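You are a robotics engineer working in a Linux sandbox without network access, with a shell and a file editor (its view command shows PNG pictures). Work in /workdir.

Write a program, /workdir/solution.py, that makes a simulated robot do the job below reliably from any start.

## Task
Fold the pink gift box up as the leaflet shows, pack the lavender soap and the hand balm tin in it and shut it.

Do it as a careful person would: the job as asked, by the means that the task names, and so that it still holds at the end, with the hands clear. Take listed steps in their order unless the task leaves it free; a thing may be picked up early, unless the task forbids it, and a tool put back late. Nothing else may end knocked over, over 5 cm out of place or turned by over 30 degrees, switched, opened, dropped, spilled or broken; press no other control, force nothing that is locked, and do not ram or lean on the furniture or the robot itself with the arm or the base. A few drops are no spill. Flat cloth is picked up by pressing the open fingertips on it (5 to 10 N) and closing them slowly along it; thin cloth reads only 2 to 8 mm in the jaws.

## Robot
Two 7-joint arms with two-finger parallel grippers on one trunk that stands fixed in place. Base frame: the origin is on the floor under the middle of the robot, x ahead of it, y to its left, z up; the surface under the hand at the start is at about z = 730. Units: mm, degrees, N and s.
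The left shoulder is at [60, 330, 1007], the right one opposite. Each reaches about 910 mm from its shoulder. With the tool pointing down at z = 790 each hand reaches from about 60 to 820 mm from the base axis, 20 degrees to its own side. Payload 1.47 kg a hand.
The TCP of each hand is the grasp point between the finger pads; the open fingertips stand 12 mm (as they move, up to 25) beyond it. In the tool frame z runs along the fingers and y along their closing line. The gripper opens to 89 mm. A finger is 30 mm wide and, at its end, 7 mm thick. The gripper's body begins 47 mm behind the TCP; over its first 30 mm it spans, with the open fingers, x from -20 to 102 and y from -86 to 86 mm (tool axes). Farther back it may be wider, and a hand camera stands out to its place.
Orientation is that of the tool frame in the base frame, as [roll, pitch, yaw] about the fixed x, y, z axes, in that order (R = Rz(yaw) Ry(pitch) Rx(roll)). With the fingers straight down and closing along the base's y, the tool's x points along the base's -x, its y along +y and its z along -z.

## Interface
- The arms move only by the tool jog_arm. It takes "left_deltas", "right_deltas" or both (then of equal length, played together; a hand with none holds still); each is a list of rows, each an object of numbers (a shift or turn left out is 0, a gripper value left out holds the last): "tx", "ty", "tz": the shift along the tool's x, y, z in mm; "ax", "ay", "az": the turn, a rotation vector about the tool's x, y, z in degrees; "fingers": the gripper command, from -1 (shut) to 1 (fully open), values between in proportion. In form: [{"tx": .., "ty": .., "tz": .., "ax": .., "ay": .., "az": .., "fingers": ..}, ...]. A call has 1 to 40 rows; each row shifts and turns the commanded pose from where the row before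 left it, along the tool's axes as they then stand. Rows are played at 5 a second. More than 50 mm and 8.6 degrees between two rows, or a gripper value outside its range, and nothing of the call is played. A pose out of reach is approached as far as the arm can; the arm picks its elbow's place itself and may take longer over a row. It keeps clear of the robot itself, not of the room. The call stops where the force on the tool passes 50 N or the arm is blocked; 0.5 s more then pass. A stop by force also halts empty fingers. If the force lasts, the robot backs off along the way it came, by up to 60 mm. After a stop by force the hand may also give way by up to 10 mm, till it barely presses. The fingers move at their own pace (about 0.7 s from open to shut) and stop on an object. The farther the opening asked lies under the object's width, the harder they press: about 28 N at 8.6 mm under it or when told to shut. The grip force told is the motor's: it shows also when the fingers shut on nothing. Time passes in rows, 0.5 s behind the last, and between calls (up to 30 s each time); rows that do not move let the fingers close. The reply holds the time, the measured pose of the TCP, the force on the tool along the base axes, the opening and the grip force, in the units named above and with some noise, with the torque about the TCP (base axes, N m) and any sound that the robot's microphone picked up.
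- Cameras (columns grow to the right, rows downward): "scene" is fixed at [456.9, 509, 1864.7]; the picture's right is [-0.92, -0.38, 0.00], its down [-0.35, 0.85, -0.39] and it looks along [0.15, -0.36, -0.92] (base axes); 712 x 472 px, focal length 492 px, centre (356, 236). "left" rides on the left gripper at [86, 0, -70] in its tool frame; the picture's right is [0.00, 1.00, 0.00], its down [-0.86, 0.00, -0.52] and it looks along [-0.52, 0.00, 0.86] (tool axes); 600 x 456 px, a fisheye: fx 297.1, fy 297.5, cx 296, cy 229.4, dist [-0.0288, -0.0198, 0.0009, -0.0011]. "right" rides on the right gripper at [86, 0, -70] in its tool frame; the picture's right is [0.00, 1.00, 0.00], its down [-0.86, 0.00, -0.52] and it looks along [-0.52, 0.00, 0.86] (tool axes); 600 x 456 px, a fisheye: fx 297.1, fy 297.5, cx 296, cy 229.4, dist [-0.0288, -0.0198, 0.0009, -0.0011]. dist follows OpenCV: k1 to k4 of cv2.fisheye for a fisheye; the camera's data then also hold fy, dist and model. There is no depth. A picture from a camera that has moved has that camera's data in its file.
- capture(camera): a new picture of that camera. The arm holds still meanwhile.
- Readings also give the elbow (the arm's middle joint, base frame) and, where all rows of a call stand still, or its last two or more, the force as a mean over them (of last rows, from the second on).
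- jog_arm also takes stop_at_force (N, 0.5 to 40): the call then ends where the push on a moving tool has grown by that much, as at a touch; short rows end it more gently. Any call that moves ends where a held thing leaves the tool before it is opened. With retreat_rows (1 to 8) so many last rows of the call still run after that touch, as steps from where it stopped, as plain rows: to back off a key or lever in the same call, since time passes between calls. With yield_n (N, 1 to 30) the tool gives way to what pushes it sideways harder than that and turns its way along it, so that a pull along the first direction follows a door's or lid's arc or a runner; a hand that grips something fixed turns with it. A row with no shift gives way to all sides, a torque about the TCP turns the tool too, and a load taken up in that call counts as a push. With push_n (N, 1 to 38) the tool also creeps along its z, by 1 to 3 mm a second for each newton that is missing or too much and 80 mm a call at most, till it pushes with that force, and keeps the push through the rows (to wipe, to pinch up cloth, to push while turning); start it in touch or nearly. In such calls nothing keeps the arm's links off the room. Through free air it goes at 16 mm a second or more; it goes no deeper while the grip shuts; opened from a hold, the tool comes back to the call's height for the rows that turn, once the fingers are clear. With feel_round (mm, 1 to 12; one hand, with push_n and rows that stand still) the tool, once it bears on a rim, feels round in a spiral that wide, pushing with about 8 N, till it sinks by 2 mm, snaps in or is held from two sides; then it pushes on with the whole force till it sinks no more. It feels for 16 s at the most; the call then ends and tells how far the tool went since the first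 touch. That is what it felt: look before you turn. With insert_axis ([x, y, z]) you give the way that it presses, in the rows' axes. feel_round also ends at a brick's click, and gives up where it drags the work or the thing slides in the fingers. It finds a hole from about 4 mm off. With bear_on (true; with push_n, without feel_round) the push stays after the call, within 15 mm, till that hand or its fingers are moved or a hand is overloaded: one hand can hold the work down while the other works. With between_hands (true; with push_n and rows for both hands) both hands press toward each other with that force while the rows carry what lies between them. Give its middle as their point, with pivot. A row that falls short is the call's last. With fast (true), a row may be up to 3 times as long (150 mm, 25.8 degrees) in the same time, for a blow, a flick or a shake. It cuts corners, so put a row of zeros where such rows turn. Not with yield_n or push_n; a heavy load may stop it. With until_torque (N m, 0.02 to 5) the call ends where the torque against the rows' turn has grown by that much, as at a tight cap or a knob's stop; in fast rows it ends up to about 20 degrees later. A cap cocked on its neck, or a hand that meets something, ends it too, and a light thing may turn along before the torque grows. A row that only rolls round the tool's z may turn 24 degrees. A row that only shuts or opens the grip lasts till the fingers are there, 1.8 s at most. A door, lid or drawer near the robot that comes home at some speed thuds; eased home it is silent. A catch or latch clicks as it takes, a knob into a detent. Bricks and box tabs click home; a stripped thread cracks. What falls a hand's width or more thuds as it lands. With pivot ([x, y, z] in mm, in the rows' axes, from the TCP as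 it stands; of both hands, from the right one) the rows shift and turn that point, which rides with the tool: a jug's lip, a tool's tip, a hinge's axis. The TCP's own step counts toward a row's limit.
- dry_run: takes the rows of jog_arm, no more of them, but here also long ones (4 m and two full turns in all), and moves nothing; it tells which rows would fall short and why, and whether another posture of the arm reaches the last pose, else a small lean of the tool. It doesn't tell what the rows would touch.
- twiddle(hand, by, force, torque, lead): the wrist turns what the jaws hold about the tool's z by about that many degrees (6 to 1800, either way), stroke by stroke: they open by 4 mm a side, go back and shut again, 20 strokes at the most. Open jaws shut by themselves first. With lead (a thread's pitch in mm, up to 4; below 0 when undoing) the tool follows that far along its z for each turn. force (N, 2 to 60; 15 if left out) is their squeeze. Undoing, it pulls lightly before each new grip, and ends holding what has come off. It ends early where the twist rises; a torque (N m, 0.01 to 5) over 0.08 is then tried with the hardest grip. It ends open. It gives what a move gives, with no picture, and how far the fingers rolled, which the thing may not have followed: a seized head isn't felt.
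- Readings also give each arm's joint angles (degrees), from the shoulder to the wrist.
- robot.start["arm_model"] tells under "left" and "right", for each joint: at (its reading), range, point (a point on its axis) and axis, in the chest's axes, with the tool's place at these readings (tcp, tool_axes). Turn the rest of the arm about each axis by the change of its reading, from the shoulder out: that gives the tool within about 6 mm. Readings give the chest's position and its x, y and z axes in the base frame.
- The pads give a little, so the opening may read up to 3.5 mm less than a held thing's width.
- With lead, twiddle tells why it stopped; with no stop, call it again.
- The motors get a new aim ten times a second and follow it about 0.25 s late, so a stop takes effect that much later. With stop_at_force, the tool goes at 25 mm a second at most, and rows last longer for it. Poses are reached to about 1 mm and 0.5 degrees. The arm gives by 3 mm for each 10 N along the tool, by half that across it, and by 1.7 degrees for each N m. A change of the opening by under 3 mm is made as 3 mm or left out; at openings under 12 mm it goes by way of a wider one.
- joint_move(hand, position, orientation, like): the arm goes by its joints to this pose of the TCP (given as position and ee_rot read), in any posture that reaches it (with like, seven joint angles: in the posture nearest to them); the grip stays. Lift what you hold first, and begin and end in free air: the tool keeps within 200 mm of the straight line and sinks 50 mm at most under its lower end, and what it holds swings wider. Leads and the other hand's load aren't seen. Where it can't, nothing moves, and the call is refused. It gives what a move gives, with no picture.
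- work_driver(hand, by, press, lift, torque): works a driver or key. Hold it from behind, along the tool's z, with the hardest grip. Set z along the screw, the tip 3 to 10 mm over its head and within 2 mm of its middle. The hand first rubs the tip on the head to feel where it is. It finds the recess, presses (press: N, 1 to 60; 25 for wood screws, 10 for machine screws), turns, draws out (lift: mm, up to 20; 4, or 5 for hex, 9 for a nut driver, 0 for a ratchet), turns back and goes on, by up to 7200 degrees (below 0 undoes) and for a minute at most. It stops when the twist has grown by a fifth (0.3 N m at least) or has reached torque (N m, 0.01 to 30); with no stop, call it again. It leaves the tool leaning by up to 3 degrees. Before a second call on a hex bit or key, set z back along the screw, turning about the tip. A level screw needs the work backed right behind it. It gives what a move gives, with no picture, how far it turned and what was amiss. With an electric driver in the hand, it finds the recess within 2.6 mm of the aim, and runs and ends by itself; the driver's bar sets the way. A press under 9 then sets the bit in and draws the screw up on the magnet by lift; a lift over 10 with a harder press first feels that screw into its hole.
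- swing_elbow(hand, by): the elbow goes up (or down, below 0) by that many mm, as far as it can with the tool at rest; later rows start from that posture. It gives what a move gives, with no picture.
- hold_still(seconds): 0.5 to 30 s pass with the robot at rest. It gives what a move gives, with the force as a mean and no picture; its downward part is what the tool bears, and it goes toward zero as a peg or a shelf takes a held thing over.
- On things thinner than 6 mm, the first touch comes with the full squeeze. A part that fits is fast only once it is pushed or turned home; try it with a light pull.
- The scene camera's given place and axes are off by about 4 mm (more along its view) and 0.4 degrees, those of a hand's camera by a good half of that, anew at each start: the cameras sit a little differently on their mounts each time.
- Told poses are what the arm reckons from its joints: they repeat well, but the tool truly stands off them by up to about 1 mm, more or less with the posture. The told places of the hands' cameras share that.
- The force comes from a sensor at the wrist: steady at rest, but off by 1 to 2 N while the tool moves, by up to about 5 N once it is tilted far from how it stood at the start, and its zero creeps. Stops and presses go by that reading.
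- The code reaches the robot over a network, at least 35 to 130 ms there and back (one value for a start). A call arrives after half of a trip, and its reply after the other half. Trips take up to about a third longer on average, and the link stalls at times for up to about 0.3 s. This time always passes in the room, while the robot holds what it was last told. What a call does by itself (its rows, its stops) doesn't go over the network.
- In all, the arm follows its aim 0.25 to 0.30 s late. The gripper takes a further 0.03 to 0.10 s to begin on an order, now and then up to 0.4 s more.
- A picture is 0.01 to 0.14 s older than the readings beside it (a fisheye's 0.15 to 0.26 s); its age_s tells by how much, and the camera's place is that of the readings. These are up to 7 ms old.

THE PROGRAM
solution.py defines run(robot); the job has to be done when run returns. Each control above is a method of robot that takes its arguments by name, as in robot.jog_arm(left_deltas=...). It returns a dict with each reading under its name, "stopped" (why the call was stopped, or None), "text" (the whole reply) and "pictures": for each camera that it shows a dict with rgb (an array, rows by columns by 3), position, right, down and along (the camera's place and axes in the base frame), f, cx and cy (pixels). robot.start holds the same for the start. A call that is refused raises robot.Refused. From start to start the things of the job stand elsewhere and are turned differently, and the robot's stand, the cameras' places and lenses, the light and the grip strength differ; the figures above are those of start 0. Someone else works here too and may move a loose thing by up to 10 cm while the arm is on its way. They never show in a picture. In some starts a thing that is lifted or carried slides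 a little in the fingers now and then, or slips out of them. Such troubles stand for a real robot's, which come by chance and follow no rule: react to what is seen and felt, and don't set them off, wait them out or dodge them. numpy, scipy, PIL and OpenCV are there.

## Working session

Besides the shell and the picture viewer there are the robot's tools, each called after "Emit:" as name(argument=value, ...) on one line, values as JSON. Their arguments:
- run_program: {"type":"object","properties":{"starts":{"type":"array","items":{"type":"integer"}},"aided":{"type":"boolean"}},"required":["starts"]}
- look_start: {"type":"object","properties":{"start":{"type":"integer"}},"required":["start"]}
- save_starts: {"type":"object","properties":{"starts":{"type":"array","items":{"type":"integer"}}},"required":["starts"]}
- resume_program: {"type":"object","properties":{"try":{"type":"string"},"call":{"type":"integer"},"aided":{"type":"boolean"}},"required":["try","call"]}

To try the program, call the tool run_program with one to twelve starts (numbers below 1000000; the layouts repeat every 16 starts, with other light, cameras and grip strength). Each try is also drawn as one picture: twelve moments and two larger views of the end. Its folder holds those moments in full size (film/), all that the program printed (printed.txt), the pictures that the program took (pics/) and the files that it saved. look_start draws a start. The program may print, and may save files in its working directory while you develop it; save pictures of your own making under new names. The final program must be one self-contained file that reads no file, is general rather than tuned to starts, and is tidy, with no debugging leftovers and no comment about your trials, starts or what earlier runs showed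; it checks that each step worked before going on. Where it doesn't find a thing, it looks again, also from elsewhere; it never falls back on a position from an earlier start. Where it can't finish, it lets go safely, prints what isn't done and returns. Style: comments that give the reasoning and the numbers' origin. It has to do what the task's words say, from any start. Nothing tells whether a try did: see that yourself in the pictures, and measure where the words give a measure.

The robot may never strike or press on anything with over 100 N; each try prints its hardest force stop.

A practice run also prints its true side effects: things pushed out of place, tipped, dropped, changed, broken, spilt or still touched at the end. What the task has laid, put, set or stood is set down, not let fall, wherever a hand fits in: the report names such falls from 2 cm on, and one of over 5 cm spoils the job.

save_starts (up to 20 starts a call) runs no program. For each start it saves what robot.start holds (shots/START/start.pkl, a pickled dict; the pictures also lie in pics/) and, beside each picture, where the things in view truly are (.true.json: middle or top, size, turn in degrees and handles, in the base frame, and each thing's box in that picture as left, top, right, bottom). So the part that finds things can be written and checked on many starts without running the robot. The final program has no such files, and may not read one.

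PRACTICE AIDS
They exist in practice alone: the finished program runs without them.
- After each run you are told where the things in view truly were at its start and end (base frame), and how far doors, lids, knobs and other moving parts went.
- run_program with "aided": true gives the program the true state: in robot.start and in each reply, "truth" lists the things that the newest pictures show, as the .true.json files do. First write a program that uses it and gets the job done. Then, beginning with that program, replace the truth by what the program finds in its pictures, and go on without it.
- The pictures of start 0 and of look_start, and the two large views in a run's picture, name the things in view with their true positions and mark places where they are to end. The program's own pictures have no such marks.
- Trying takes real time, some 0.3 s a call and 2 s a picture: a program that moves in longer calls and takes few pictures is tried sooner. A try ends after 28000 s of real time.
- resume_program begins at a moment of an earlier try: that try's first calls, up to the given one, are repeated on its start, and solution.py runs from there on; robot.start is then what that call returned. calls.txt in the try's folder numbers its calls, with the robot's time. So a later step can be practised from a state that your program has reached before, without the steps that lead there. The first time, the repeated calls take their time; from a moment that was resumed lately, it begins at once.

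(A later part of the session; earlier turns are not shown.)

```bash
    way = [behind(*wall, angle, 108, np.interp(angle, (12, 35), (50, 62))) for angle in range(15, 71, 5)]
    rig.path(h, way, step=12)


def roll_side(rig, h, box, side, creased):
    """Rolls the raised strip over the ears: one finger backs the outer wall, the other leads the inner one round.

    A strip that is `creased` already has sprung half open. It is caught between the fingers from outside.
    """
    out, top = side * box.v, box.at(-6, side * HALF_V, HEIGHT + 1)

    def pose(angle, lever, opening, lean):
        """The inner pad ends `lever` from the wall's top, at `angle` from upright. A long lever spares the ears."""
        return pad_at(top + lever * swung(UP, -out, angle), tool(-box.u, out, lean), -out, opening)

    keys = [(-48, 54, 0, 62), (-25, 46, 50, 62), (10, 46, 56, 62), (45, 48, 56, 55), (70, 48, 56, 43),
            (90, 47, 55, 30), (110, 46, 49, 20), (135, 45, 35, 10), (155, 44, 21, 4), (166, 44, 12.5, 0)]
    if creased:
        keys = [(62, 52, 70, 47)] + keys[4:]
        outside = shifted(pose(*keys[0]), 90 * out)
        rig.path(h, [shifted(outside, 60 * UP), outside])
        rig.by(h, -90 * out, step=8)
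    for start, end in zip(keys, keys[1:]):
        rig.path(h, [pose(*key) for key in np.linspace(start, end, 5)[1:]], step=10)
    rig.go(h, *pose(173, 44, 7, 0)[:2])
    # The finished wall is 6.4 mm thick. On the last 10 degrees its tab scrapes the floor and lifts it, which the
    # pads' friction may hinder; a new grip lets it rise.
    for _ in range(5):
        rig.grip(h, SHUT)
        thickness = rig.opening(h)
        rig.grip(h, jaws(max(thickness + 6, 22)))
        if not 8 < thickness < 20:
            break
    rig.by(h, 70 * UP)
    if not 4 < thickness <= 8:
        raise Trouble(f"the double wall is {thickness} mm thick in the jaws")


def press_tab(rig, h, box, side, confirm):
    """Presses on a side wall's top, from a hand that leans clear of the wing. Its tab clicks home at about 10 N."""
    out = side * box.v
    R = tool(-out, out, 15)
    come_over(rig, h, box.o + 130 * out, R)
    rig.go(h, *tip_at(box.at(-8, side * 130, 200), R), SHUT)
    confirm()
    rig.ease(h, tip_at(box.at(-8, side * (HALF_V - 10), HEIGHT + 14), R)[0])
    press(rig, [h], 14)
    let_go(rig, h)
    rig.by(h, 80 * out)


def crease_tuck(rig, h, box, side):
    """Takes the tuck flap from the side and turns it about its crease.

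    It goes to 115 degrees only, and keeps about 62: its spring against the front wall is what holds the lid shut.
    """
    out, crease = side * box.v, box.at(HALF_U, 0, CARD / 2 + HEIGHT + LID)
    p, R = tip_at(crease + 48 * out + 27 * UP, tool(-out, out, 65))

    def arc(angles):
        return [(crease + turn(box.v, -angle) @ (p - crease), turn(box.v, -angle) @ R) for angle in angles]

    rig.path(h, [(p + 90 * out + 10 * UP, R, jaws(60)), (p, R)])
    rig.grip(h, SHUT)
    if not 1 < rig.opening(h) < 4:
        raise Trouble("the tuck flap is not in the jaws")
    rig.path(h, arc(range(3, 116, 7)), step=10)
    rig.dwell(h, 2)
    rig.path(h, arc(range(110, 60, -8)))
    rig.grip(h, jaws(24))
    rig.by(h, 90 * out)


def fold_wing(rig, h, box, side):
    """Sweeps a wing of the upright lid forward from behind, and pinches it against the lid as an ear is pinched."""
    out = side * box.v
    wing = box.at(HALF_U + 1, side * WING_V, HEIGHT + LID / 2), out, -box.u, sideways(out)
    way = flap_way(*wing, [(38, -30, 0), (38, 0, 0), (32, 24, 32), (20, 38, 48), (0, 36, 46), (-14, 28, 38),
                           (-19, 19, 24)])
    rig.path(h, [shifted(way[0], 70 * out + 30 * UP), way[0]])
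    rig.path(h, way[1:], step=8)
    rig.path(h, flap_way(*wing, [(-21, 10, 12.5)] * 18))  # 3.6 s
    rig.path(h, flap_way(*wing, [(-19, 20, 26), (-14, 30, 40), (20, 34, 46), (80, 34, 46)]), step=8)


def shut_lid(rig, h, box, angle_now, confirm):
    """Brings the lid down with the fingers astride the tuck flap's crease, then pushes it home by its middle.

    The front finger keeps the flap bent to about 115 degrees, so that its end passes 10 mm inside the front wall.
    """
    R, gap = tool(SIDE[h] * Y), 46

    def front_pad(angle, radius, key):
        point = box.at(HALF_U, 0, CARD / 2 + HEIGHT) + radius * swung(UP, -box.u, angle)
        return flap_way(point, UP, -box.u, R, [key])[0]

    def astride(angle, tuck):
        """Lid and flap form a roof, on which the fingertips rest where it is as wide as their gap."""
        back, front = np.tan(np.radians([angle, 180 - angle - tuck]))
        depth = (gap + 0.5) / (back + front)
        return front_pad(angle, LID, (-depth - 2.6, depth * front, gap))  # 2.6 mm more for the arm's give

    way = [front_pad(0, LID, key) for key in ((12, 34, gap), (-3, 36, gap))] if angle_now < 15 else []
    for angle, tuck in ((8, 100), (20, 104), (32, 108), (42, 113), (48, 116), (54, 116), (58, 116), (62, 114)):
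        if angle > angle_now - 8:
            way.append(astride(angle, tuck))
    for angle, opening in ((66, gap), (71, 52), (78, 52), (84, 58), (92, 58)):  # the front finger clears the wall
        way.append(front_pad(angle, LID / 2, (-1.8, opening + 1.5, opening)))
    come_over(rig, h, way[0][0], R)
    rig.go(h, way[0][0] + 73 * UP, R, jaws(gap if angle_now < 15 else 75))
    confirm()
    rig.tare(h)
    rig.ease(h, way[0][0])
    for pose in way:
        rig.go(h, *pose, step=5)
        if np.linalg.norm(rig.force(h)) > 12:  # bending and friction take 5 N
            raise Trouble("the lid is jammed")
    rig.dwell(h, 8)
    rig.by(h, 40 * UP, step=5)


# -------------------------------------------------------------------------------------------- the soap and the tin

def grasp(name, place):
    """The pose that holds a thing across its width, down to half its height. The lean keeps the hand off the lid."""
    _, width, height = SIZE[name]
    return tip_at(place.at(0, 0, height / 2), tool(place.u, place.u, 10), width)


def berth(box, v):
    """The place on the box's floor at v, with the thing pointing away from the lid."""
    return Frame(*box.at(1, v, 0)[:2], wrap(box.yaw + 180), TABLE + CARD)


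def pick(rig, h, name, place, play):
    """Comes down with `play` on either side of the thing, and closes in two steps so as not to knock it away."""
    width = SIZE[name][1]
    p, R = grasp(name, place)
    rig.go(h, p + 100 * UP, R, jaws(width + 2 * play))
    rig.ease(h, p)
    rig.grip(h, jaws(width + 8))
    rig.grip(h, jaws(width - 5))
    if abs(rig.opening(h) - width) > 3.5:
        raise Trouble(f"the {name} is not in the jaws")
    rig.holding[h] = name


def set_down(rig, h, height, play, aside=0.0):
    """Lowers the held thing from about `height` till it stands, and opens by `play` a side while moving `aside`."""
    rig.feel(h, -(height + 4) * UP, force=3.0)
    width = SIZE[rig.holding.pop(h)][1]
    rig.go(h, rig.p[h] + 0.8 * UP + aside, rig.R[h], jaws(width + 2 * play))
    rig.dwell(h, 0.4)
    rig.by(h, 50 * UP, step=25)


def park(rig, h, place):
    """Carries the held thing low over the table, where a slip does it no harm."""
    way = [(rig.p[h], rig.R[h]), grasp(rig.holding[h], place)]
    rig.path(h, [shifted(pose, 12 * UP) for pose in way], step=25)
    set_down(rig, h, 12, 10)


def enter_box(rig, h, box, p, R, fingers):
    come_over(rig, h, p - 40 * box.u, R)
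    rig.go(h, p + 130 * UP - 30 * box.u, R, fingers)


def leave_box(rig, h, box):
    p, R = vec(*rig.p[h][:2], TABLE + 145) - 15 * box.u, rig.R[h]
    rig.path(h, [(p, R), (p - 170 * SIDE[h] * box.v - 5 * box.u + 10 * UP, R)], step=25)


def set_down_in_box(rig, h, box, height, v):
    """The knuckles are close to a side wall here, so the hand opens little and toward the middle."""
    set_down(rig, h, height, 3.5, -2 * np.sign(v) * box.v)
    leave_box(rig, h, box)


def pack(rig, h, box, v):
    """Carries the held thing low to the box's side, lifts it just over the wall and sets it down at v."""
    name, side = rig.holding[h], np.sign(box.of(rig.p[h])[1])
    p, R = grasp(name, berth(box, v))
    beside, over = p + (165 * side - v) * box.v - 20 * box.u, (HEIGHT + 12) * UP
    way = [(beside + 12 * UP, R), (beside + over, R), (p + over - 8 * box.u, R)]
    rig.path(h, [(rig.p[h] + 12 * UP, rig.R[h]), *way, (p + (HEIGHT + 6) * UP, R)], step=35)
    if rig.feel(h, -45 * UP, force=3.0, step=5.0):
        rig.path(h, way[::-1], step=25)
        raise Trouble(f"the {name} met the box's rim")
    set_down_in_box(rig, h, box, HEIGHT + 6 - 45, v)


def nudge(rig, h, box, place, goal):
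    """Slides a thing along the box's floor, with the fingertips on its top."""
    spin = np.clip(wrap(goal.yaw - place.yaw, 180), -30, 30)
    first, last = (turn(UP, angle) @ tool(-box.u, -box.u, 10) for angle in (-spin / 2, spin / 2))
    p, _ = tip_at(place.o + 30 * UP, first)
    enter_box(rig, h, box, p, first, SHUT)
    rig.ease(h, p + 50 * UP)
    rig.ease(h, p)
    press(rig, [h], 4)
    rig.go(h, vec(*tip_at(goal.o, last)[0][:2], rig.p[h][2]), last, step=4, swing=3)
    let_go(rig, h)
    leave_box(rig, h, box)


def lay_again(rig, h, box, name, place, v):
    """Takes a thing up from the box's floor and sets it down at v."""
    enter_box(rig, h, box, *grasp(name, place), jaws(60))
    pick(rig, h, name, place, 7)
    rig.path(h, [shifted(grasp(name, frame), 15 * UP) for frame in (place, berth(box, v))], step=8)
    set_down_in_box(rig, h, box, 15, v)
E
sed -i 's/from itertools import cycle/from itertools import cycle, product/' dev/core.py
cat > dev/job.py <<'E'


# -------------------------------------------------------------------------------------------------------- the job

class Job:
    """What is known of the scene, and the stages of the job, each of which goes on till it is seen to have worked."""

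    def __init__(self, robot):
        self.rig = Rig(robot)
        self.mounts = {h: np.zeros(6) for h in HANDS}
        self.box = self.edge = None
        self.angles = dict.fromkeys(list(BLANK)[1:], 0.0)
        self.places = {}  # of the soap and the tin on the table, while known
        self.laid = set()  # those that have been set down in the box

    def pictures(self, hands=HANDS):
        return [View(self.rig.robot.capture(camera=h)["pictures"][h], h, self.mounts) for h in hands]

    def watch(self, target, bearing=0.0, low=False):
        """Pictures of both hands, with the free ones at their lookouts."""
        free = [h for h in HANDS if h not in self.rig.holding]
        with suppress(Trouble):  # the first hand's move is refused if the second is in its way
            stand_by(self.rig, free[0], target, bearing, low)
        for h in free[::-1]:
            stand_by(self.rig, h, target, bearing, low)
        return self.pictures()

    def survey(self):
        """Finds the flat blank and the table's edge. Views of the blank with the hands turned tell the mounts."""
        for target in ((600, 0), (520, 120), (520, -120)):
            views = self.watch(target)
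            box = search(views, self.angles, target, 272)
            for bearing in (70, -70):
                views += self.watch(box.at(60, 0, 0), bearing)
            self.box, _, quality = fit(views, box, self.angles, hands=HANDS)
            self.edge = find_edge(views)
            if quality > 0.6 and self.edge:
                self.places = {name: self.on_table(name, views[:2]) for name in SIZE}
                return
            self.mounts = {h: np.zeros(6) for h in HANDS}
        raise Trouble("the flat box or the table's edge is not to be seen")

    def look(self, expected=None, creases=()):
        """Measures the box and these creases anew, after a step that should have led to the `expected` angles.

        The angles from before the step are tried too, and where neither fits a free box, it is sought wherever
        someone may have moved it. A later guess has to explain clearly more card than an earlier one.
        """
        guesses = [{**self.angles, **expected}, self.angles] if expected else [self.angles]
        middle = self.box.at(60 if guesses[0]["back"] < 45 else 0, 0, 0)
        for bearing in (0, 40, -40):
            views = self.watch(middle, bearing, low=guesses[0]["lid"] > 45)  # a lid ajar shows from the side
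            found = [measure(views, self.box, angles, creases) for angles in guesses]
            if not self.rig.holding and all(quality < 0.65 for *_, quality in found):
                found += [measure(views, search(views, angles, self.box.o, 144), angles, creases) for angles in guesses]
            covers = np.array([cover(views, box, angles) for box, angles, _ in found])
            box, angles, quality = found[np.argmax(covers > covers.max() - 300)]
            if quality > 0.45:
                self.box, self.angles = box, angles
                return
        raise Trouble("the box is not to be made out")

    def confirm(self):
        box, _, quality = fit(self.pictures(), self.box, self.angles)
        if quality < 0.35 or not box.near(self.box, 6, 6, 3):
            raise Trouble("the box has been moved")

    def back_off(self):
        """Takes both hands away from the work, a free one first. What is carried is set down."""
        rig = self.rig
        for h in sorted(HANDS, key=rig.holding.__contains__):
            what = rig.holding.get(h)
            if what in SIZE:
                set_down(rig, h, rig.p[h][2] - TIP - TABLE - SIZE[what][2] / 2, 4)
            elif what == WALL:
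                release(rig, h, self.box)
            elif what == PRESSING:
                let_go(rig, h)
            elif is_low(rig, h):
                rig.sync(h)
                if rig.opening(h) > 1:
                    rig.grip(h, jaws(rig.opening(h) + 10))
                rig.by(h, -70 * rig.R[h][:, 2], step=15)
            rise(rig, h)

    def achieve(self, what, done, step, expected=None, creases=(), tries=3):
        """Takes a step and looks, till `done` holds."""
        for _ in range(tries):
            if done():
                return
            try:
                step()
            except Trouble as trouble:
                print(f"While {what}, {trouble}.")
                self.back_off()
            self.look(expected, creases)
        if not done():
            raise Trouble(f"{what} did not work")

    def fold(self, what, step, expected, least):
        """Takes a step till the creases stand at their `least` angles, which are what the next fold needs."""
        self.achieve(what, lambda: all(self.angles[name] >= least[name] for name in least), step, expected, list(least))

    def on_table(self, name, views):
        """Seeks a thing on as much of the table as the hands reach."""
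        return find_thing(views, name, (self.edge + 200, 0), (200, 600))

    def find(self, name):
        """Looks for a thing from over the table's middle, and then from over either side."""
        for hands, y in ((HANDS, 0), (["left"], 330), (["right"], -330)):
            for h in hands:
                stand_by(self.rig, h, (self.edge + 200, y))
            place = self.on_table(name, self.pictures(hands))
            if place:
                return place
        raise Trouble(f"the {name} is not to be seen")

    def fetch(self, name):
        """Picks a thing up, after a close look from over it, and gives the hand that holds it."""
        place = self.places.pop(name, None)
        for _ in range(3):
            aim = place or self.find(name)
            h = "left" if aim.o[1] > 0 else "right"
            p, R = grasp(name, aim)
            come_over(self.rig, h, p, R)
            self.rig.go(h, p + 110 * UP, R, jaws(OPEN))
            place = find_thing(self.pictures([h]), name, aim.o, (130, 130))
            if place and np.linalg.norm(place.o - aim.o) < 30:
                pick(self.rig, h, name, Frame(*place.o[:2], aim.yaw + wrap(place.yaw - aim.yaw, 180)), 13)
                return h
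        raise Trouble(f"the {name} is not where it was seen")

    def clear_away(self, name):
        """Sets a thing 450 mm aside: the turning blank sweeps 290 mm, and the hands that lean beside it need more."""
        def step():
            h = self.fetch(name)
            aside = Frame(self.edge + (120 if name == SOAP else 200), 450 * SIDE[h], 0)
            park(self.rig, h, aside)
            self.places[name] = find_thing(self.pictures([h]), name, aside.o, (60, 60))

        def done():
            return self.places.get(name) and abs(self.places[name].o[1]) > 420

        self.achieve(f"moving the {name} aside", done, step, tries=5)

    def front_up(self):
        goal = Frame(self.edge + HALF_U + 21, 0, 0)  # 40 mm of the front wall overhang

        def pull():
            way, tracks = plan_drag(self.box, goal, self.edge)
            drag(self.rig, way, tracks, self.confirm)
            self.box = way[-1]

        def step():
            self.achieve("pulling the blank to the table's edge", lambda: self.box.near(goal, 7, 40, 4), pull, tries=7)
            fold_front(self.rig, self.box, self.confirm)

        # Overfolding a wall splays its ears a little.
        expected = {"front": 88, ("front ear", 1): -13, ("front ear", -1): -13}
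        self.fold("raising the front wall", step, expected, {"front": 82})

    def back_up(self):
        """From here on the lid is toward the robot, so the box's side 1 is on the robot's right."""
        goal = Frame(min(self.edge + 200, 625), -40, 180)  # the tuck flap overhangs, the front wall is within reach

        def turn_round():
            take_front(self.rig, "right", self.box, 35, tool(-self.box.v), 2, self.confirm)
            carry(self.rig, "right", self.box, goal)
            self.box = goal
            self.rig.grip("right", jaws(20))
            let_go(self.rig, "right")

        def step():
            self.achieve("turning the blank round", lambda: self.box.near(goal, 8, 30, 4), turn_round)
            fold_back(self.rig, self.box, self.confirm)

        expected = {"back": 88, ("back ear", 1): -9, ("back ear", -1): -9}
        self.fold("raising the back wall", step, expected, {"back": 82})

    def locked(self):
        """Both tabs have clicked home. Nothing else in this job clicks."""
        return self.rig.clicks >= 2

    def station(self, y=0.0):
        """Where the box stands wholly on the table and both hands reach all round it."""
        return Frame(np.clip(525, self.edge + 105, self.edge + 170), y, 180)

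    def hold(self, h, goal):
        """Takes the front wall, leaning out to the hand's own side to leave the other one room, and goes to `goal`."""
        box, out = self.box, -SIDE[h] * self.box.v
        take_front(self.rig, h, box, -25 * SIDE[h], tool(-out, out, 42), 0 if self.locked() else 2, self.confirm)
        if not box.near(goal, 10, 20, 5):
            carry(self.rig, h, box, goal)
            self.box = goal

    def let_loose(self):
        for h in list(self.rig.holding):
            release(self.rig, h, self.box)
            self.look()

    def leave_at_station(self, y=0.0):
        goal = self.station(y)
        self.let_loose()
        if not self.box.near(goal, 25, 25, 10):
            self.hold("left" if self.box.o[1] + y > 0 else "right", goal)
            self.let_loose()

    def get_ready(self, side):
        """One hand holds the box at its station. The other comes to that side of it, and is returned."""
        holder, worker = HANDS if side > 0 else HANDS[::-1]
        if holder not in self.rig.holding:
            self.let_loose()
            self.hold(holder, self.station())
            self.look()
        out = side * self.box.v
        come_over(self.rig, worker, self.box.o + 200 * out, sideways(out))
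        return worker

    def ears_in(self, side):
        least = {(ear, side): 80 for ear in EARS}

        def step():
            h = self.get_ready(side)
            for end, ear in zip((-1, 1), least):
                if self.angles[ear] < least[ear]:
                    fold_ear(self.rig, h, self.box, side, end)

        self.fold("folding the ears in", step, dict.fromkeys(least, 86), least)

    def side_up(self, side):
        def step():
            h = self.get_ready(side)
            creased = min(self.angles["outer", side], self.angles["top", side]) > 35
            if not creased:
                raise_side(self.rig, h, self.box, side)
            roll_side(self.rig, h, self.box, side, creased)

        # A wall whose tab has not found its slot springs back to about 50 degrees.
        expected = {("outer", side): 90, ("top", side): 86, ("inner", side): 94}
        self.fold("folding a side wall", step, expected, {("outer", side): 82})

    def lock(self):
        hands = cycle(HANDS)

        def step():
            h = next(hands)
            self.leave_at_station()
            press_tab(self.rig, h, self.box, -SIDE[h], self.confirm)

        self.achieve("pressing the tabs home", self.locked, step, tries=6)

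    def in_box(self, name):
        """A thing's place in the box, or None. Nothing else there has its colour, so a part of it is enough."""
        place = find_thing(self.watch(self.box.o), name, self.box.o, (70, 70), TABLE + CARD, least=0.2)
        return place if place and np.all(np.abs(self.box.of(place.o)[:2]) < (HALF_U, WING_V)) else None

    def put_in(self, name):
        v = -27 if name == SOAP else 30  # a finger fits between the two, and the knuckles between the walls

        def step():
            place = self.places[name] = self.places.get(name) or self.find(name)
            # The hand needs 200 mm from the box's middle, so the box makes way for a thing that lies nearer.
            y = place.o[1]
            self.leave_at_station(min(0, y - 200) if y > self.box.o[1] else max(0, y + 200))
            pack(self.rig, self.fetch(name), self.box, v)
            self.laid.add(name)

        self.achieve(f"packing the {name}", lambda: self.in_box(name), step, tries=5)
        try:
            self.achieve(f"laying the {name} straight", lambda: name in self.laid, lambda: self.lay(name, v), tries=7)
        except Trouble as trouble:
            print(f"The {name} stays in the box as it fell: {trouble}.")

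    def lay(self, name, v):
        """The next step for a thing that has slipped into the box: make room for the fingers, then lay it at v."""
        box, h = self.box, "right" if v > 0 else "left"
        place, other = self.in_box(name), self.in_box(SOAP if name == TIN else TIN)
        free, aside = berth(box, 20 * np.sign(v)), berth(box, -47 * np.sign(v))
        if not place:
            raise Trouble(f"the {name} is not to be seen in the box")
        if other and not other.near(aside, 8, 6, 15):
            nudge(self.rig, OTHER[h], box, other, aside)
        elif not place.near(free, 8, 4, 15):
            nudge(self.rig, h, box, place, free)
        else:
            lay_again(self.rig, h, box, name, place, v)
            self.laid.add(name)

    def flaps_in(self, side):
        least = {"tuck": 50, ("wing", side): 84}  # a wing that stands wider lands on the side wall's top

        def step():
            h = self.get_ready(side)
            if self.angles["tuck"] < least["tuck"]:
                crease_tuck(self.rig, h, self.box, side)
            if self.angles["wing", side] < least["wing", side]:
                fold_wing(self.rig, h, self.box, side)

        self.fold("folding the lid's flaps", step, {"tuck": 62, ("wing", side): 90}, least)

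    def shut(self):
        def step():
            self.leave_at_station()
            shut_lid(self.rig, "right", self.box, self.angles["lid"], self.confirm)

        self.fold("shutting the lid", step, {"lid": 90, "tuck": 89}, {"lid": 85})


def run(robot):
    job = Job(robot)
    # The sides are so ordered that the hand that holds the box changes as seldom as possible.
    stages = [("find the box", job.survey),
              ("move the soap aside", job.clear_away, SOAP),
              ("move the tin aside", job.clear_away, TIN),
              ("raise the front wall", job.front_up),
              ("raise the back wall", job.back_up),
              ("fold the right ears in", job.ears_in, -1),
              ("fold the left ears in", job.ears_in, 1),
              ("fold the left wall", job.side_up, 1),
              ("fold the right wall", job.side_up, -1),
              ("press the tabs home", job.lock),
              ("pack the soap", job.put_in, SOAP),
              ("pack the tin", job.put_in, TIN),
              ("fold the tuck flap and the right wing", job.flaps_in, -1),
              ("fold the left wing", job.flaps_in, 1),
              ("shut the lid", job.shut)]
    for k, (_, stage, *arguments) in enumerate(stages):
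        try:
            stage(*arguments)
        except Trouble as trouble:
            print(f"Stopped: {trouble}. Not done: {', '.join(name for name, *_ in stages[k:])}.")
            with suppress(Trouble):
                job.back_off()
            return
    print("The box is folded, packed and shut.")
E
python3 - <<'E'
def sub(f,a,b):
    s=open(f).read(); assert s.count(a)>=1,(f,a,s.count(a)); open(f,'w').write(s.replace(a,b))
f='/workdir/dev/debug.py'
sub(f,"dict(job.mount)","dict(job.mounts)"); sub(f,"j.mount.update","j.mounts.update")
sub(f,"""f'q={job.quality if name=="look" else LASTFIT[2]:.2f}'""","""f'q={QUAL.get(id(b),0):.2f}'""")
sub(f,"LASTFIT[:]=o;","LASTFIT[:]=o; QUAL[id(o[0])]=o[2];"); sub(f,"LASTFIT=[]","LASTFIT=[]; QUAL={}")
sub(f,"('look','confirm','survey','spot')","('look','confirm','survey','in_box','on_table')")
sub(f,"name.startswith('spot')","name.startswith(('in_box','on_table'))")
sub(f,"'grip','feel',","'grip','feel','ease','dwell',")
E
dev/b.sh; wc solution.py; awk 'length>120{print FILENAME": "FNR": "length}' solution.py; python3 -m pyflakes solution.py 2>&1 | head; cat dev/k.py | head -50
```

```text
 1370  9030 64828 solution.py
solution.py: 802: 121
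solution.py: 814: 121
python3.13: No module named pyflakes
import pickle
exec(open('/workdir/dev/core.py').read()+open('/workdir/dev/sight.py').read()+open('/workdir/dev/steps.py').read())
np.set_printoptions(precision=0,suppress=True,linewidth=200)
st=pickle.load(open('/workdir/shots/7/start.pkl','rb'))
CH={h:Chain(st['arm_model'][h],np.array(st['chest position'])) for h in HANDS}
def track(c,q,p,R,W=np.ones(7),k=0,like=None):
    p0,R0,_,_=c.forward(q); rv=Rotation.from_matrix(R@R0.T).as_rotvec(); n=int(max(np.linalg.norm(p-p0)/5,np.linalg.norm(rv)/.02))+2
    for t in list(np.linspace(0,1,n))+[1]:
        pq,Rq,points,axes=c.forward(q)
        e=np.r_[(p0+t*(p-p0)-pq)/300,Rotation.from_matrix(Rotation.from_rotvec(t*rv).as_matrix()@R0@Rq.T).as_rotvec()]
        J=np.vstack([np.cross(axes,pq-points).T/300,axes.T])*W
        q=q+np.degrees(W*(J.T@np.linalg.solve(J@J.T+1e-4*np.eye(6),e)))
    return q
def manifold(c,p,R,n=400,seed=0):
    rng=np.random.default_rng(seed); out=[]
    for _ in range(n):
        q=rng.uniform([-100,-90,-120,60,-170,-60,-170],[100,90,120,150,170,130,170])
        for i in range(40):
            pq,Rq,points,axes=c.forward(q)
            e=np.r_[(p-pq)/300,Rotation.from_matrix(R@Rq.T).as_rotvec()]
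            J=np.vstack([np.cross(axes,pq-points).T/300,axes.T])
            dq=J.T@np.linalg.solve(J@J.T+1e-4*np.eye(6),e); dq*=min(1,.4/max(np.abs(dq).max(),1e-9))
            q=np.clip(q+np.degrees(dq),c.limits[:,0]+2,c.limits[:,1]-2)
            if np.linalg.norm(e)<1e-3: out.append(q); break
    return np.array(out)
import sys
class FakeRobot:
    class Refused(Exception): pass
    def __init__(s):
        s.start=st; s.q={h:np.array(st[h+'_joint angles'],float) for h in HANDS}; s.stat={}; s.open={h:88. for h in HANDS}; s.fz=0
        s.cmd={h:CH[h].forward(s.q[h])[:2] for h in HANDS}
    def rep(s,stopped=None):
        o={'stopped':stopped}
        for h in HANDS:
            p,R=s.cmd[h]; o.update({h+'_position':p,h+'_ee_rot':Rotation.from_matrix(R).as_euler('xyz',degrees=True),h+'_wrist_force':[0,0,0],h+'_opening':s.open[h]})
        return o
    def note(s,h):
        f=sys._getframe(); 
        while f.f_back.f_code.co_name not in ('<module>','sim'): f=f.f_back
        p,R,pts,_=CH[h].forward(s.q[h]); s.stat.setdefault((f.f_code.co_name,h[0]),[]).append(np.r_[s.q[h],np.linalg.norm(p-s.cmd[h][0]),pts[4][[0,2]]])
    def joint_move(s,hand,position,orientation,like):
        s.q[hand]=np.array(like); s.cmd[hand]=np.array(position),Rotation.from_euler('xyz',orientation,degrees=True).as_matrix(); s.note(hand); return s.rep()
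    def jog_arm(s,stop_at_force=None,**k):
        for h in HANDS:
            for r in k.get(h+'_deltas',[]):
                p,R=s.cmd[h]; s.cmd[h]=p+R@[r['tx'],r['ty'],r['tz']],R@Rotation.from_rotvec([r['ax'],r['ay'],r['az']],degrees=True).as_matrix()
                s.q[h]=track(CH[h],s.q[h],*s.cmd[h]); s.note(h)
                if 'fingers' in r: s.open[h]=max(2.1,(r['fingers']+1)*44.4)
        return s.rep('touch' if stop_at_force==2 else None)
def press(rig,hands,n): rig.holding.update(dict.fromkeys(hands,PRESS))
```

```bash
cd /workdir; ls; ls dev; cat dev/b.sh; wc -l dev/{core,sight,steps,job}.py; cat dev/core.py
```

```text
__pycache__
dev
pics
runs
shots
solution.py
start0
a.png
all0.png
all1.png
b.sh
cam.py
core.py
core_aided.py
debug.py
full.py
good052.py
job.py
k.py
lib0.py
lib1.py
lk.py
looks0b.pkl
m1.py
mont.py
mount0.pkl
pre
show.py
sight.py
stats.py
steps.py
steps_aided.py
steps_old.py
t.py
t2.py
t3.py
t4.py
t5.py
truth.py
vt.py
#!/bin/bash
# b.sh [extra files]: build solution.py
cd /workdir; cat dev/core.py dev/sight.py dev/steps.py dev/job.py "$@" > solution.py; python3 -m py_compile solution.py
  302 dev/core.py
  258 dev/sight.py
  475 dev/steps.py
  335 dev/job.py
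 1370 total
"""Folds the pink gift box up, packs the lavender soap and the hand balm tin in it and shuts it.

The folds follow the leaflet: front and back wall, their four ears, the two double side walls with their tabs and,
once the box is packed, the lid's flaps and the lid. Three facts shape the moves:

- Card can't be pinched off the table. A panel is lifted from below, where it overhangs the table's edge or where
  the other hand tips the box up.
- A crease springs back. Of a bend that is held for some seconds it keeps about 0.65 * (angle - 12) degrees, so a
  panel that is to stand square is bent to about 150 degrees.
- The box is light, so one hand holds it while the other folds.

After each step a model of the blank is fitted to the hand cameras' pictures. It tells where the box is and how its
creases stand, and a step that has not worked is done again.

Units are mm, degrees and N. A pose is the TCP's position p and the matrix R of the tool's axes, in the base frame;
a gripper command may follow as a third item. A hand is named by h.
"""
import re
from contextlib import suppress
from itertools import cycle, product

import cv2
import numpy as np
from scipy.ndimage import map_coordinates
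from scipy.spatial.transform import Rotation

X, Y, UP = np.eye(3)

# The robot and its table, from their description.
HANDS = ("left", "right")
OTHER = {"left": "right", "right": "left"}
SIDE = {"left": 1, "right": -1}
SHOULDER = {h: np.array([60.0, 330.0 * SIDE[h], 1007.0]) for h in HANDS}
CAMERA = (86, 0, -70)  # in the tool frame
OPEN = 88.8
SHUT = -1.0
TIP = 24.8  # from the TCP to the shut fingertips
TABLE = 730.0

# The things, as measured. The box's frame has u from the front wall to the lid's hinge and v to the left of that.
SOAP, TIN = "lavender soap", "hand balm tin"
SIZE = {SOAP: (72, 46, 19), TIN: (45, 45, 18)}
CARD = 1.6
HALF_U, HALF_V = 51.0, 85.8  # of the base, between its creases
HEIGHT = 62.0
EAR_V, WING_V = 83.4, 77.5  # the creases of the walls' ears and of the lid's wings
LID = 99.7  # from its hinge to the tuck flap's crease
EARS = ("front ear", "back ear")

# What a hand may be busy with, besides carrying the soap or the tin.
PRESSING, WALL = "pressing", "front wall"


class Trouble(Exception):
    """A step has not gone as it should."""


# ------------------------------------------------------------------------------------------------------- geometry

def vec(*items):
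    return np.array(items, float)


def sin(degrees):
    return np.sin(np.radians(degrees))


def cos(degrees):
    return np.cos(np.radians(degrees))


def wrap(degrees, period=360):
    return (degrees + period / 2) % period - period / 2


def swung(start, toward, degrees):
    """The direction `start`, swung by so many degrees toward one at right angles to it."""
    return cos(degrees) * start + sin(degrees) * toward


def azimuth(direction):
    return np.degrees(np.arctan2(direction[1], direction[0]))


def turn(axis, degrees):
    return Rotation.from_rotvec(np.radians(degrees) * np.asarray(axis, float)).as_matrix()


def tool(camera, toward=X, lean=0.0):
    """Axes of a hand that points down with its camera on the side `camera`, and then leans its wrist `toward`."""
    return turn(np.cross(UP, toward), lean) @ turn(UP, azimuth(camera)) @ np.diag([1.0, -1.0, -1.0])


def jaws(opening):
    return float(np.clip(2 * opening / OPEN - 1, -1, 1))


def tip_beyond(opening):
    """The fingertips swing on an arc: fully open they stand 12.5 mm beyond the TCP, half open 24 mm."""
    return TIP - 12.3 * (opening / OPEN) ** 4


def tip_at(point, R, opening=0.0):
    """The pose that puts the middle between the fingertips at `point`."""
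    return point - tip_beyond(opening) * R[:, 2], R


def nail_at(point, R, facing):
    """The pose that puts an outer edge of the shut fingertips (6 mm each), the one `facing` that way, at `point`."""
    return tip_at(point - 6 * np.sign(R[:, 1] @ facing) * R[:, 1], R)


def pad_at(point, R, facing, opening):
    """The pose and gripper command that put the end of one pad, on the side `facing` that way, at `point`."""
    return *tip_at(point - opening / 2 * np.sign(R[:, 1] @ facing) * R[:, 1], R, opening), jaws(opening)


def shifted(pose, by):
    return pose[0] + by, *pose[1:]


class Frame:
    """A level frame with its origin at o and its u axis at `yaw` from the base's x."""

    def __init__(self, x, y, yaw, z=TABLE):
        self.o, self.yaw = vec(x, y, z), yaw
        self.u, self.v = swung(X, Y, yaw), swung(X, Y, yaw + 90)

    def at(self, u, v, z):
        return self.o + u * self.u + v * self.v + z * UP

    def of(self, point):
        return np.array([self.u, self.v, UP]) @ (point - self.o)

    def near(self, other, dx, dy, degrees):
        return np.all(np.abs([*(self.o - other.o)[:2], wrap(self.yaw - other.yaw)]) < (dx, dy, degrees))

    def way_to(self, goal, spin, share=1.0):
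        """Frames on the straight way to `goal`, turning by `spin`, as far as this share of it."""
        return [Frame(*(self.o + t * (goal.o - self.o))[:2], self.yaw + t * spin) for t in np.linspace(0, share, 13)]


# ------------------------------------------------------------------------------------------------------- the arms

class Chain:
    """An arm's joints, to choose the posture of a joint move."""

    def __init__(self, model, chest):
        self.at = np.array(model["at"], float)
        self.limits = np.array(model["range"], float)
        self.points = np.array(model["point"]) + chest
        self.axes = np.array(model["axis"]) / np.linalg.norm(model["axis"], axis=1, keepdims=True)
        self.tcp = np.array(model["tcp"]) + chest
        self.tool = Rotation.from_matrix(np.transpose(model["tool_axes"])).as_matrix()

    def forward(self, q):
        """The tool's pose, and a point and the axis of each joint, at the joint angles q."""
        turns = Rotation.from_rotvec(self.axes * np.radians(q - self.at)[:, None]).as_matrix()
        R, t, points, axes = np.eye(3), np.zeros(3), [], []
        for joint, point, axis in zip(turns, self.points, self.axes):
            points.append(R @ point + t)
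            axes.append(R @ axis)
            t, R = t + R @ (point - joint @ point), R @ joint
        return R @ self.tcp + t, R @ self.tool, np.array(points), np.array(axes)

    def solve(self, p, R):
        """Joint angles for a pose, by damped least squares.

        The third joint stays at 0, which keeps the elbow up and clear of the robot's stand. Of the wrist's postures
        the one farthest from its limits is taken, so that the rows that follow have room to turn.
        """
        found, free = [], np.arange(7) != 2
        for twist, roll in ((-70, -100), (-70, 100), (70, -100), (70, 100)):
            q = vec(azimuth(p - 250 * R[:, 2] - self.points[0]), 10, 0, 110, twist, 60, roll)
            for _ in range(30):
                p_now, R_now, points, axes = self.forward(q)
                miss = np.r_[(p - p_now) / 300, Rotation.from_matrix(R @ R_now.T).as_rotvec()]  # 300 mm as 1 radian
                J = np.vstack([np.cross(axes, p_now - points).T / 300, axes.T]) * free
                step = np.degrees(J.T @ np.linalg.solve(J @ J.T + 1e-3 * np.eye(6), miss))
                q = np.clip(q + step / max(1, np.abs(step).max() / 20), *(self.limits + (2, -2)).T)
            found.append((1e4 * np.linalg.norm(miss) + abs(q[4]) + abs(q[6]) + 300 * (q[5] < 0), q.tolist()))
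        return min(found)[1]


def rows_between(start, goal, step, swing):
    """Rows of jog_arm, as many for each hand, from its pose in `start` to that in `goal`."""
    shift = {h: goal[h][0] - start[h][0] for h in start}
    twist = {h: Rotation.from_matrix(start[h][1].T @ goal[h][1]).as_rotvec(degrees=True) for h in start}
    n = int(np.ceil(max(max(np.linalg.norm(shift[h]) / step, np.linalg.norm(twist[h]) / swing, 1) for h in start)))
    rows = {h: [] for h in start}
    for h in start:
        for i in range(n):
            R = start[h][1] @ turn(twist[h], i / n)
            values = np.r_[R.T @ shift[h], twist[h]] / n
            rows[h].append(dict(zip(("tx", "ty", "tz", "ax", "ay", "az"), values.tolist())))
        if len(goal[h]) > 2:
            rows[h][0]["fingers"] = goal[h][2]
    return rows


class Rig:
    """The robot, moved by poses in the base frame. p and R hold each hand's commanded pose."""

    def __init__(self, robot):
        self.robot, self.reply = robot, robot.start
        self.p, self.R = {}, {}
        self.holding = {}
        self.clicks = 0
        self.zero = {h: np.zeros(3) for h in HANDS}
        self.chain = {h: Chain(robot.start["arm_model"][h], robot.start["chest position"]) for h in HANDS}
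        for h in HANDS:
            self.sync(h)

    def opening(self, h):
        return self.reply[h + "_opening"]

    def force(self, h):
        return self.reply[h + "_wrist_force"] - self.zero[h]

    def tare(self, h):
        """The force sensor's zero shifts with the hand's tilt, so it is taken anew just before a touch."""
        self.zero[h] = vec(*self.reply[h + "_wrist_force"])

    def sync(self, h):
        """Takes the measured pose for the commanded one, as the robot does after a stop or a joint move."""
        self.p[h] = vec(*self.reply[h + "_position"])
        self.R[h] = Rotation.from_euler("xyz", self.reply[h + "_ee_rot"], degrees=True).as_matrix()

    def call(self, control, **arguments):
        try:
            self.reply = getattr(self.robot, control)(**arguments)
        except self.robot.Refused as refusal:
            raise Trouble(f"a move was refused ({refusal})") from refusal
        self.clicks += "click" in str(self.reply.get("heard"))

    def play(self, ways, step=40.0, swing=8.0, **options):
        """Moves the hands together through their lists of poses, by rows of at most `step` mm and `swing` degrees.

        Tells whether they came to the end, rather than to a touch. A hand that holds something gets rows of zeros,
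        which keep its commanded pose and so its pressure.
        """
        now = {h: (self.p[h], self.R[h]) for h in HANDS if h in ways or h in self.holding}
        rows, legs = {h: [] for h in now}, []
        for leg, poses in enumerate(zip(*ways.values())):
            goal = {**now, **dict(zip(ways, poses))}
            for h, more in rows_between(now, goal, step, swing).items():
                rows[h] += more
            legs += [leg] * len(more)
            now = {h: pose[:2] for h, pose in goal.items()}
        for first in range(0, len(legs), 40):
            self.call("jog_arm", **{h + "_deltas": rows[h][first:first + 40] for h in rows}, **options)
            stopped = self.reply["stopped"]
            if stopped:
                break
        for h in rows:
            self.p[h], self.R[h] = now[h]
            if stopped and h in ways:
                self.sync(h)
        for h in rows:
            give = np.linalg.norm(self.force(h)) / 1.3  # the stretched arm yields a mm to 1.3 N at worst
            if np.linalg.norm(self.reply[h + "_position"] - self.p[h]) > 8 + give:
                self.sync(h)
                raise Trouble(f"the {h} hand fell short of its aim")
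        if stopped and "held thing left" in stopped:
            for h, what in self.holding.items():
                if f"{h} hand" in stopped and what != PRESSING:
                    raise Trouble(f"the {self.holding.pop(h)} slipped from the {h} hand")
            # Only a flap that was being bent between the fingers has left them, as it should: go on from that row.
            leg = legs[min(first + int(re.search(r"\d+", stopped).group()), len(legs)) - 1]
            return self.play({h: way[leg:] for h, way in ways.items()}, step, swing, **options)
        if stopped and "stop_at_force" not in options:
            raise Trouble(stopped)
        return not stopped

    def path(self, h, way, **options):
        return self.play({h: way}, **options)

    def go(self, h, *pose, **options):
        return self.path(h, [pose], **options)

    def by(self, h, shift, **options):
        return self.go(h, self.p[h] + shift, self.R[h], **options)

    def grip(self, h, fingers):
        self.go(h, self.p[h], self.R[h], fingers)

    def dwell(self, h, seconds):
        self.path(h, [(self.p[h], self.R[h])] * round(5 * seconds))

    def feel(self, h, shift, force=2.0, step=2.0):
        """Moves by `shift` at most, and tells whether the hand has touched something."""
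        return not self.by(h, shift, step=step, stop_at_force=force)

    def ease(self, h, p):
        """Goes where nothing should be in the way, but stops at 6 N in case something has been put there."""
        if self.feel(h, p - self.p[h], force=6.0, step=5.0):
            raise Trouble(f"the {h} hand met something on its way")

    def swing_to(self, h, p, R):
        self.call("joint_move", hand=h, position=p.tolist(), like=self.chain[h].solve(p, R),
                  orientation=Rotation.from_matrix(R).as_euler("xyz", degrees=True).tolist())
        self.sync(h)
```

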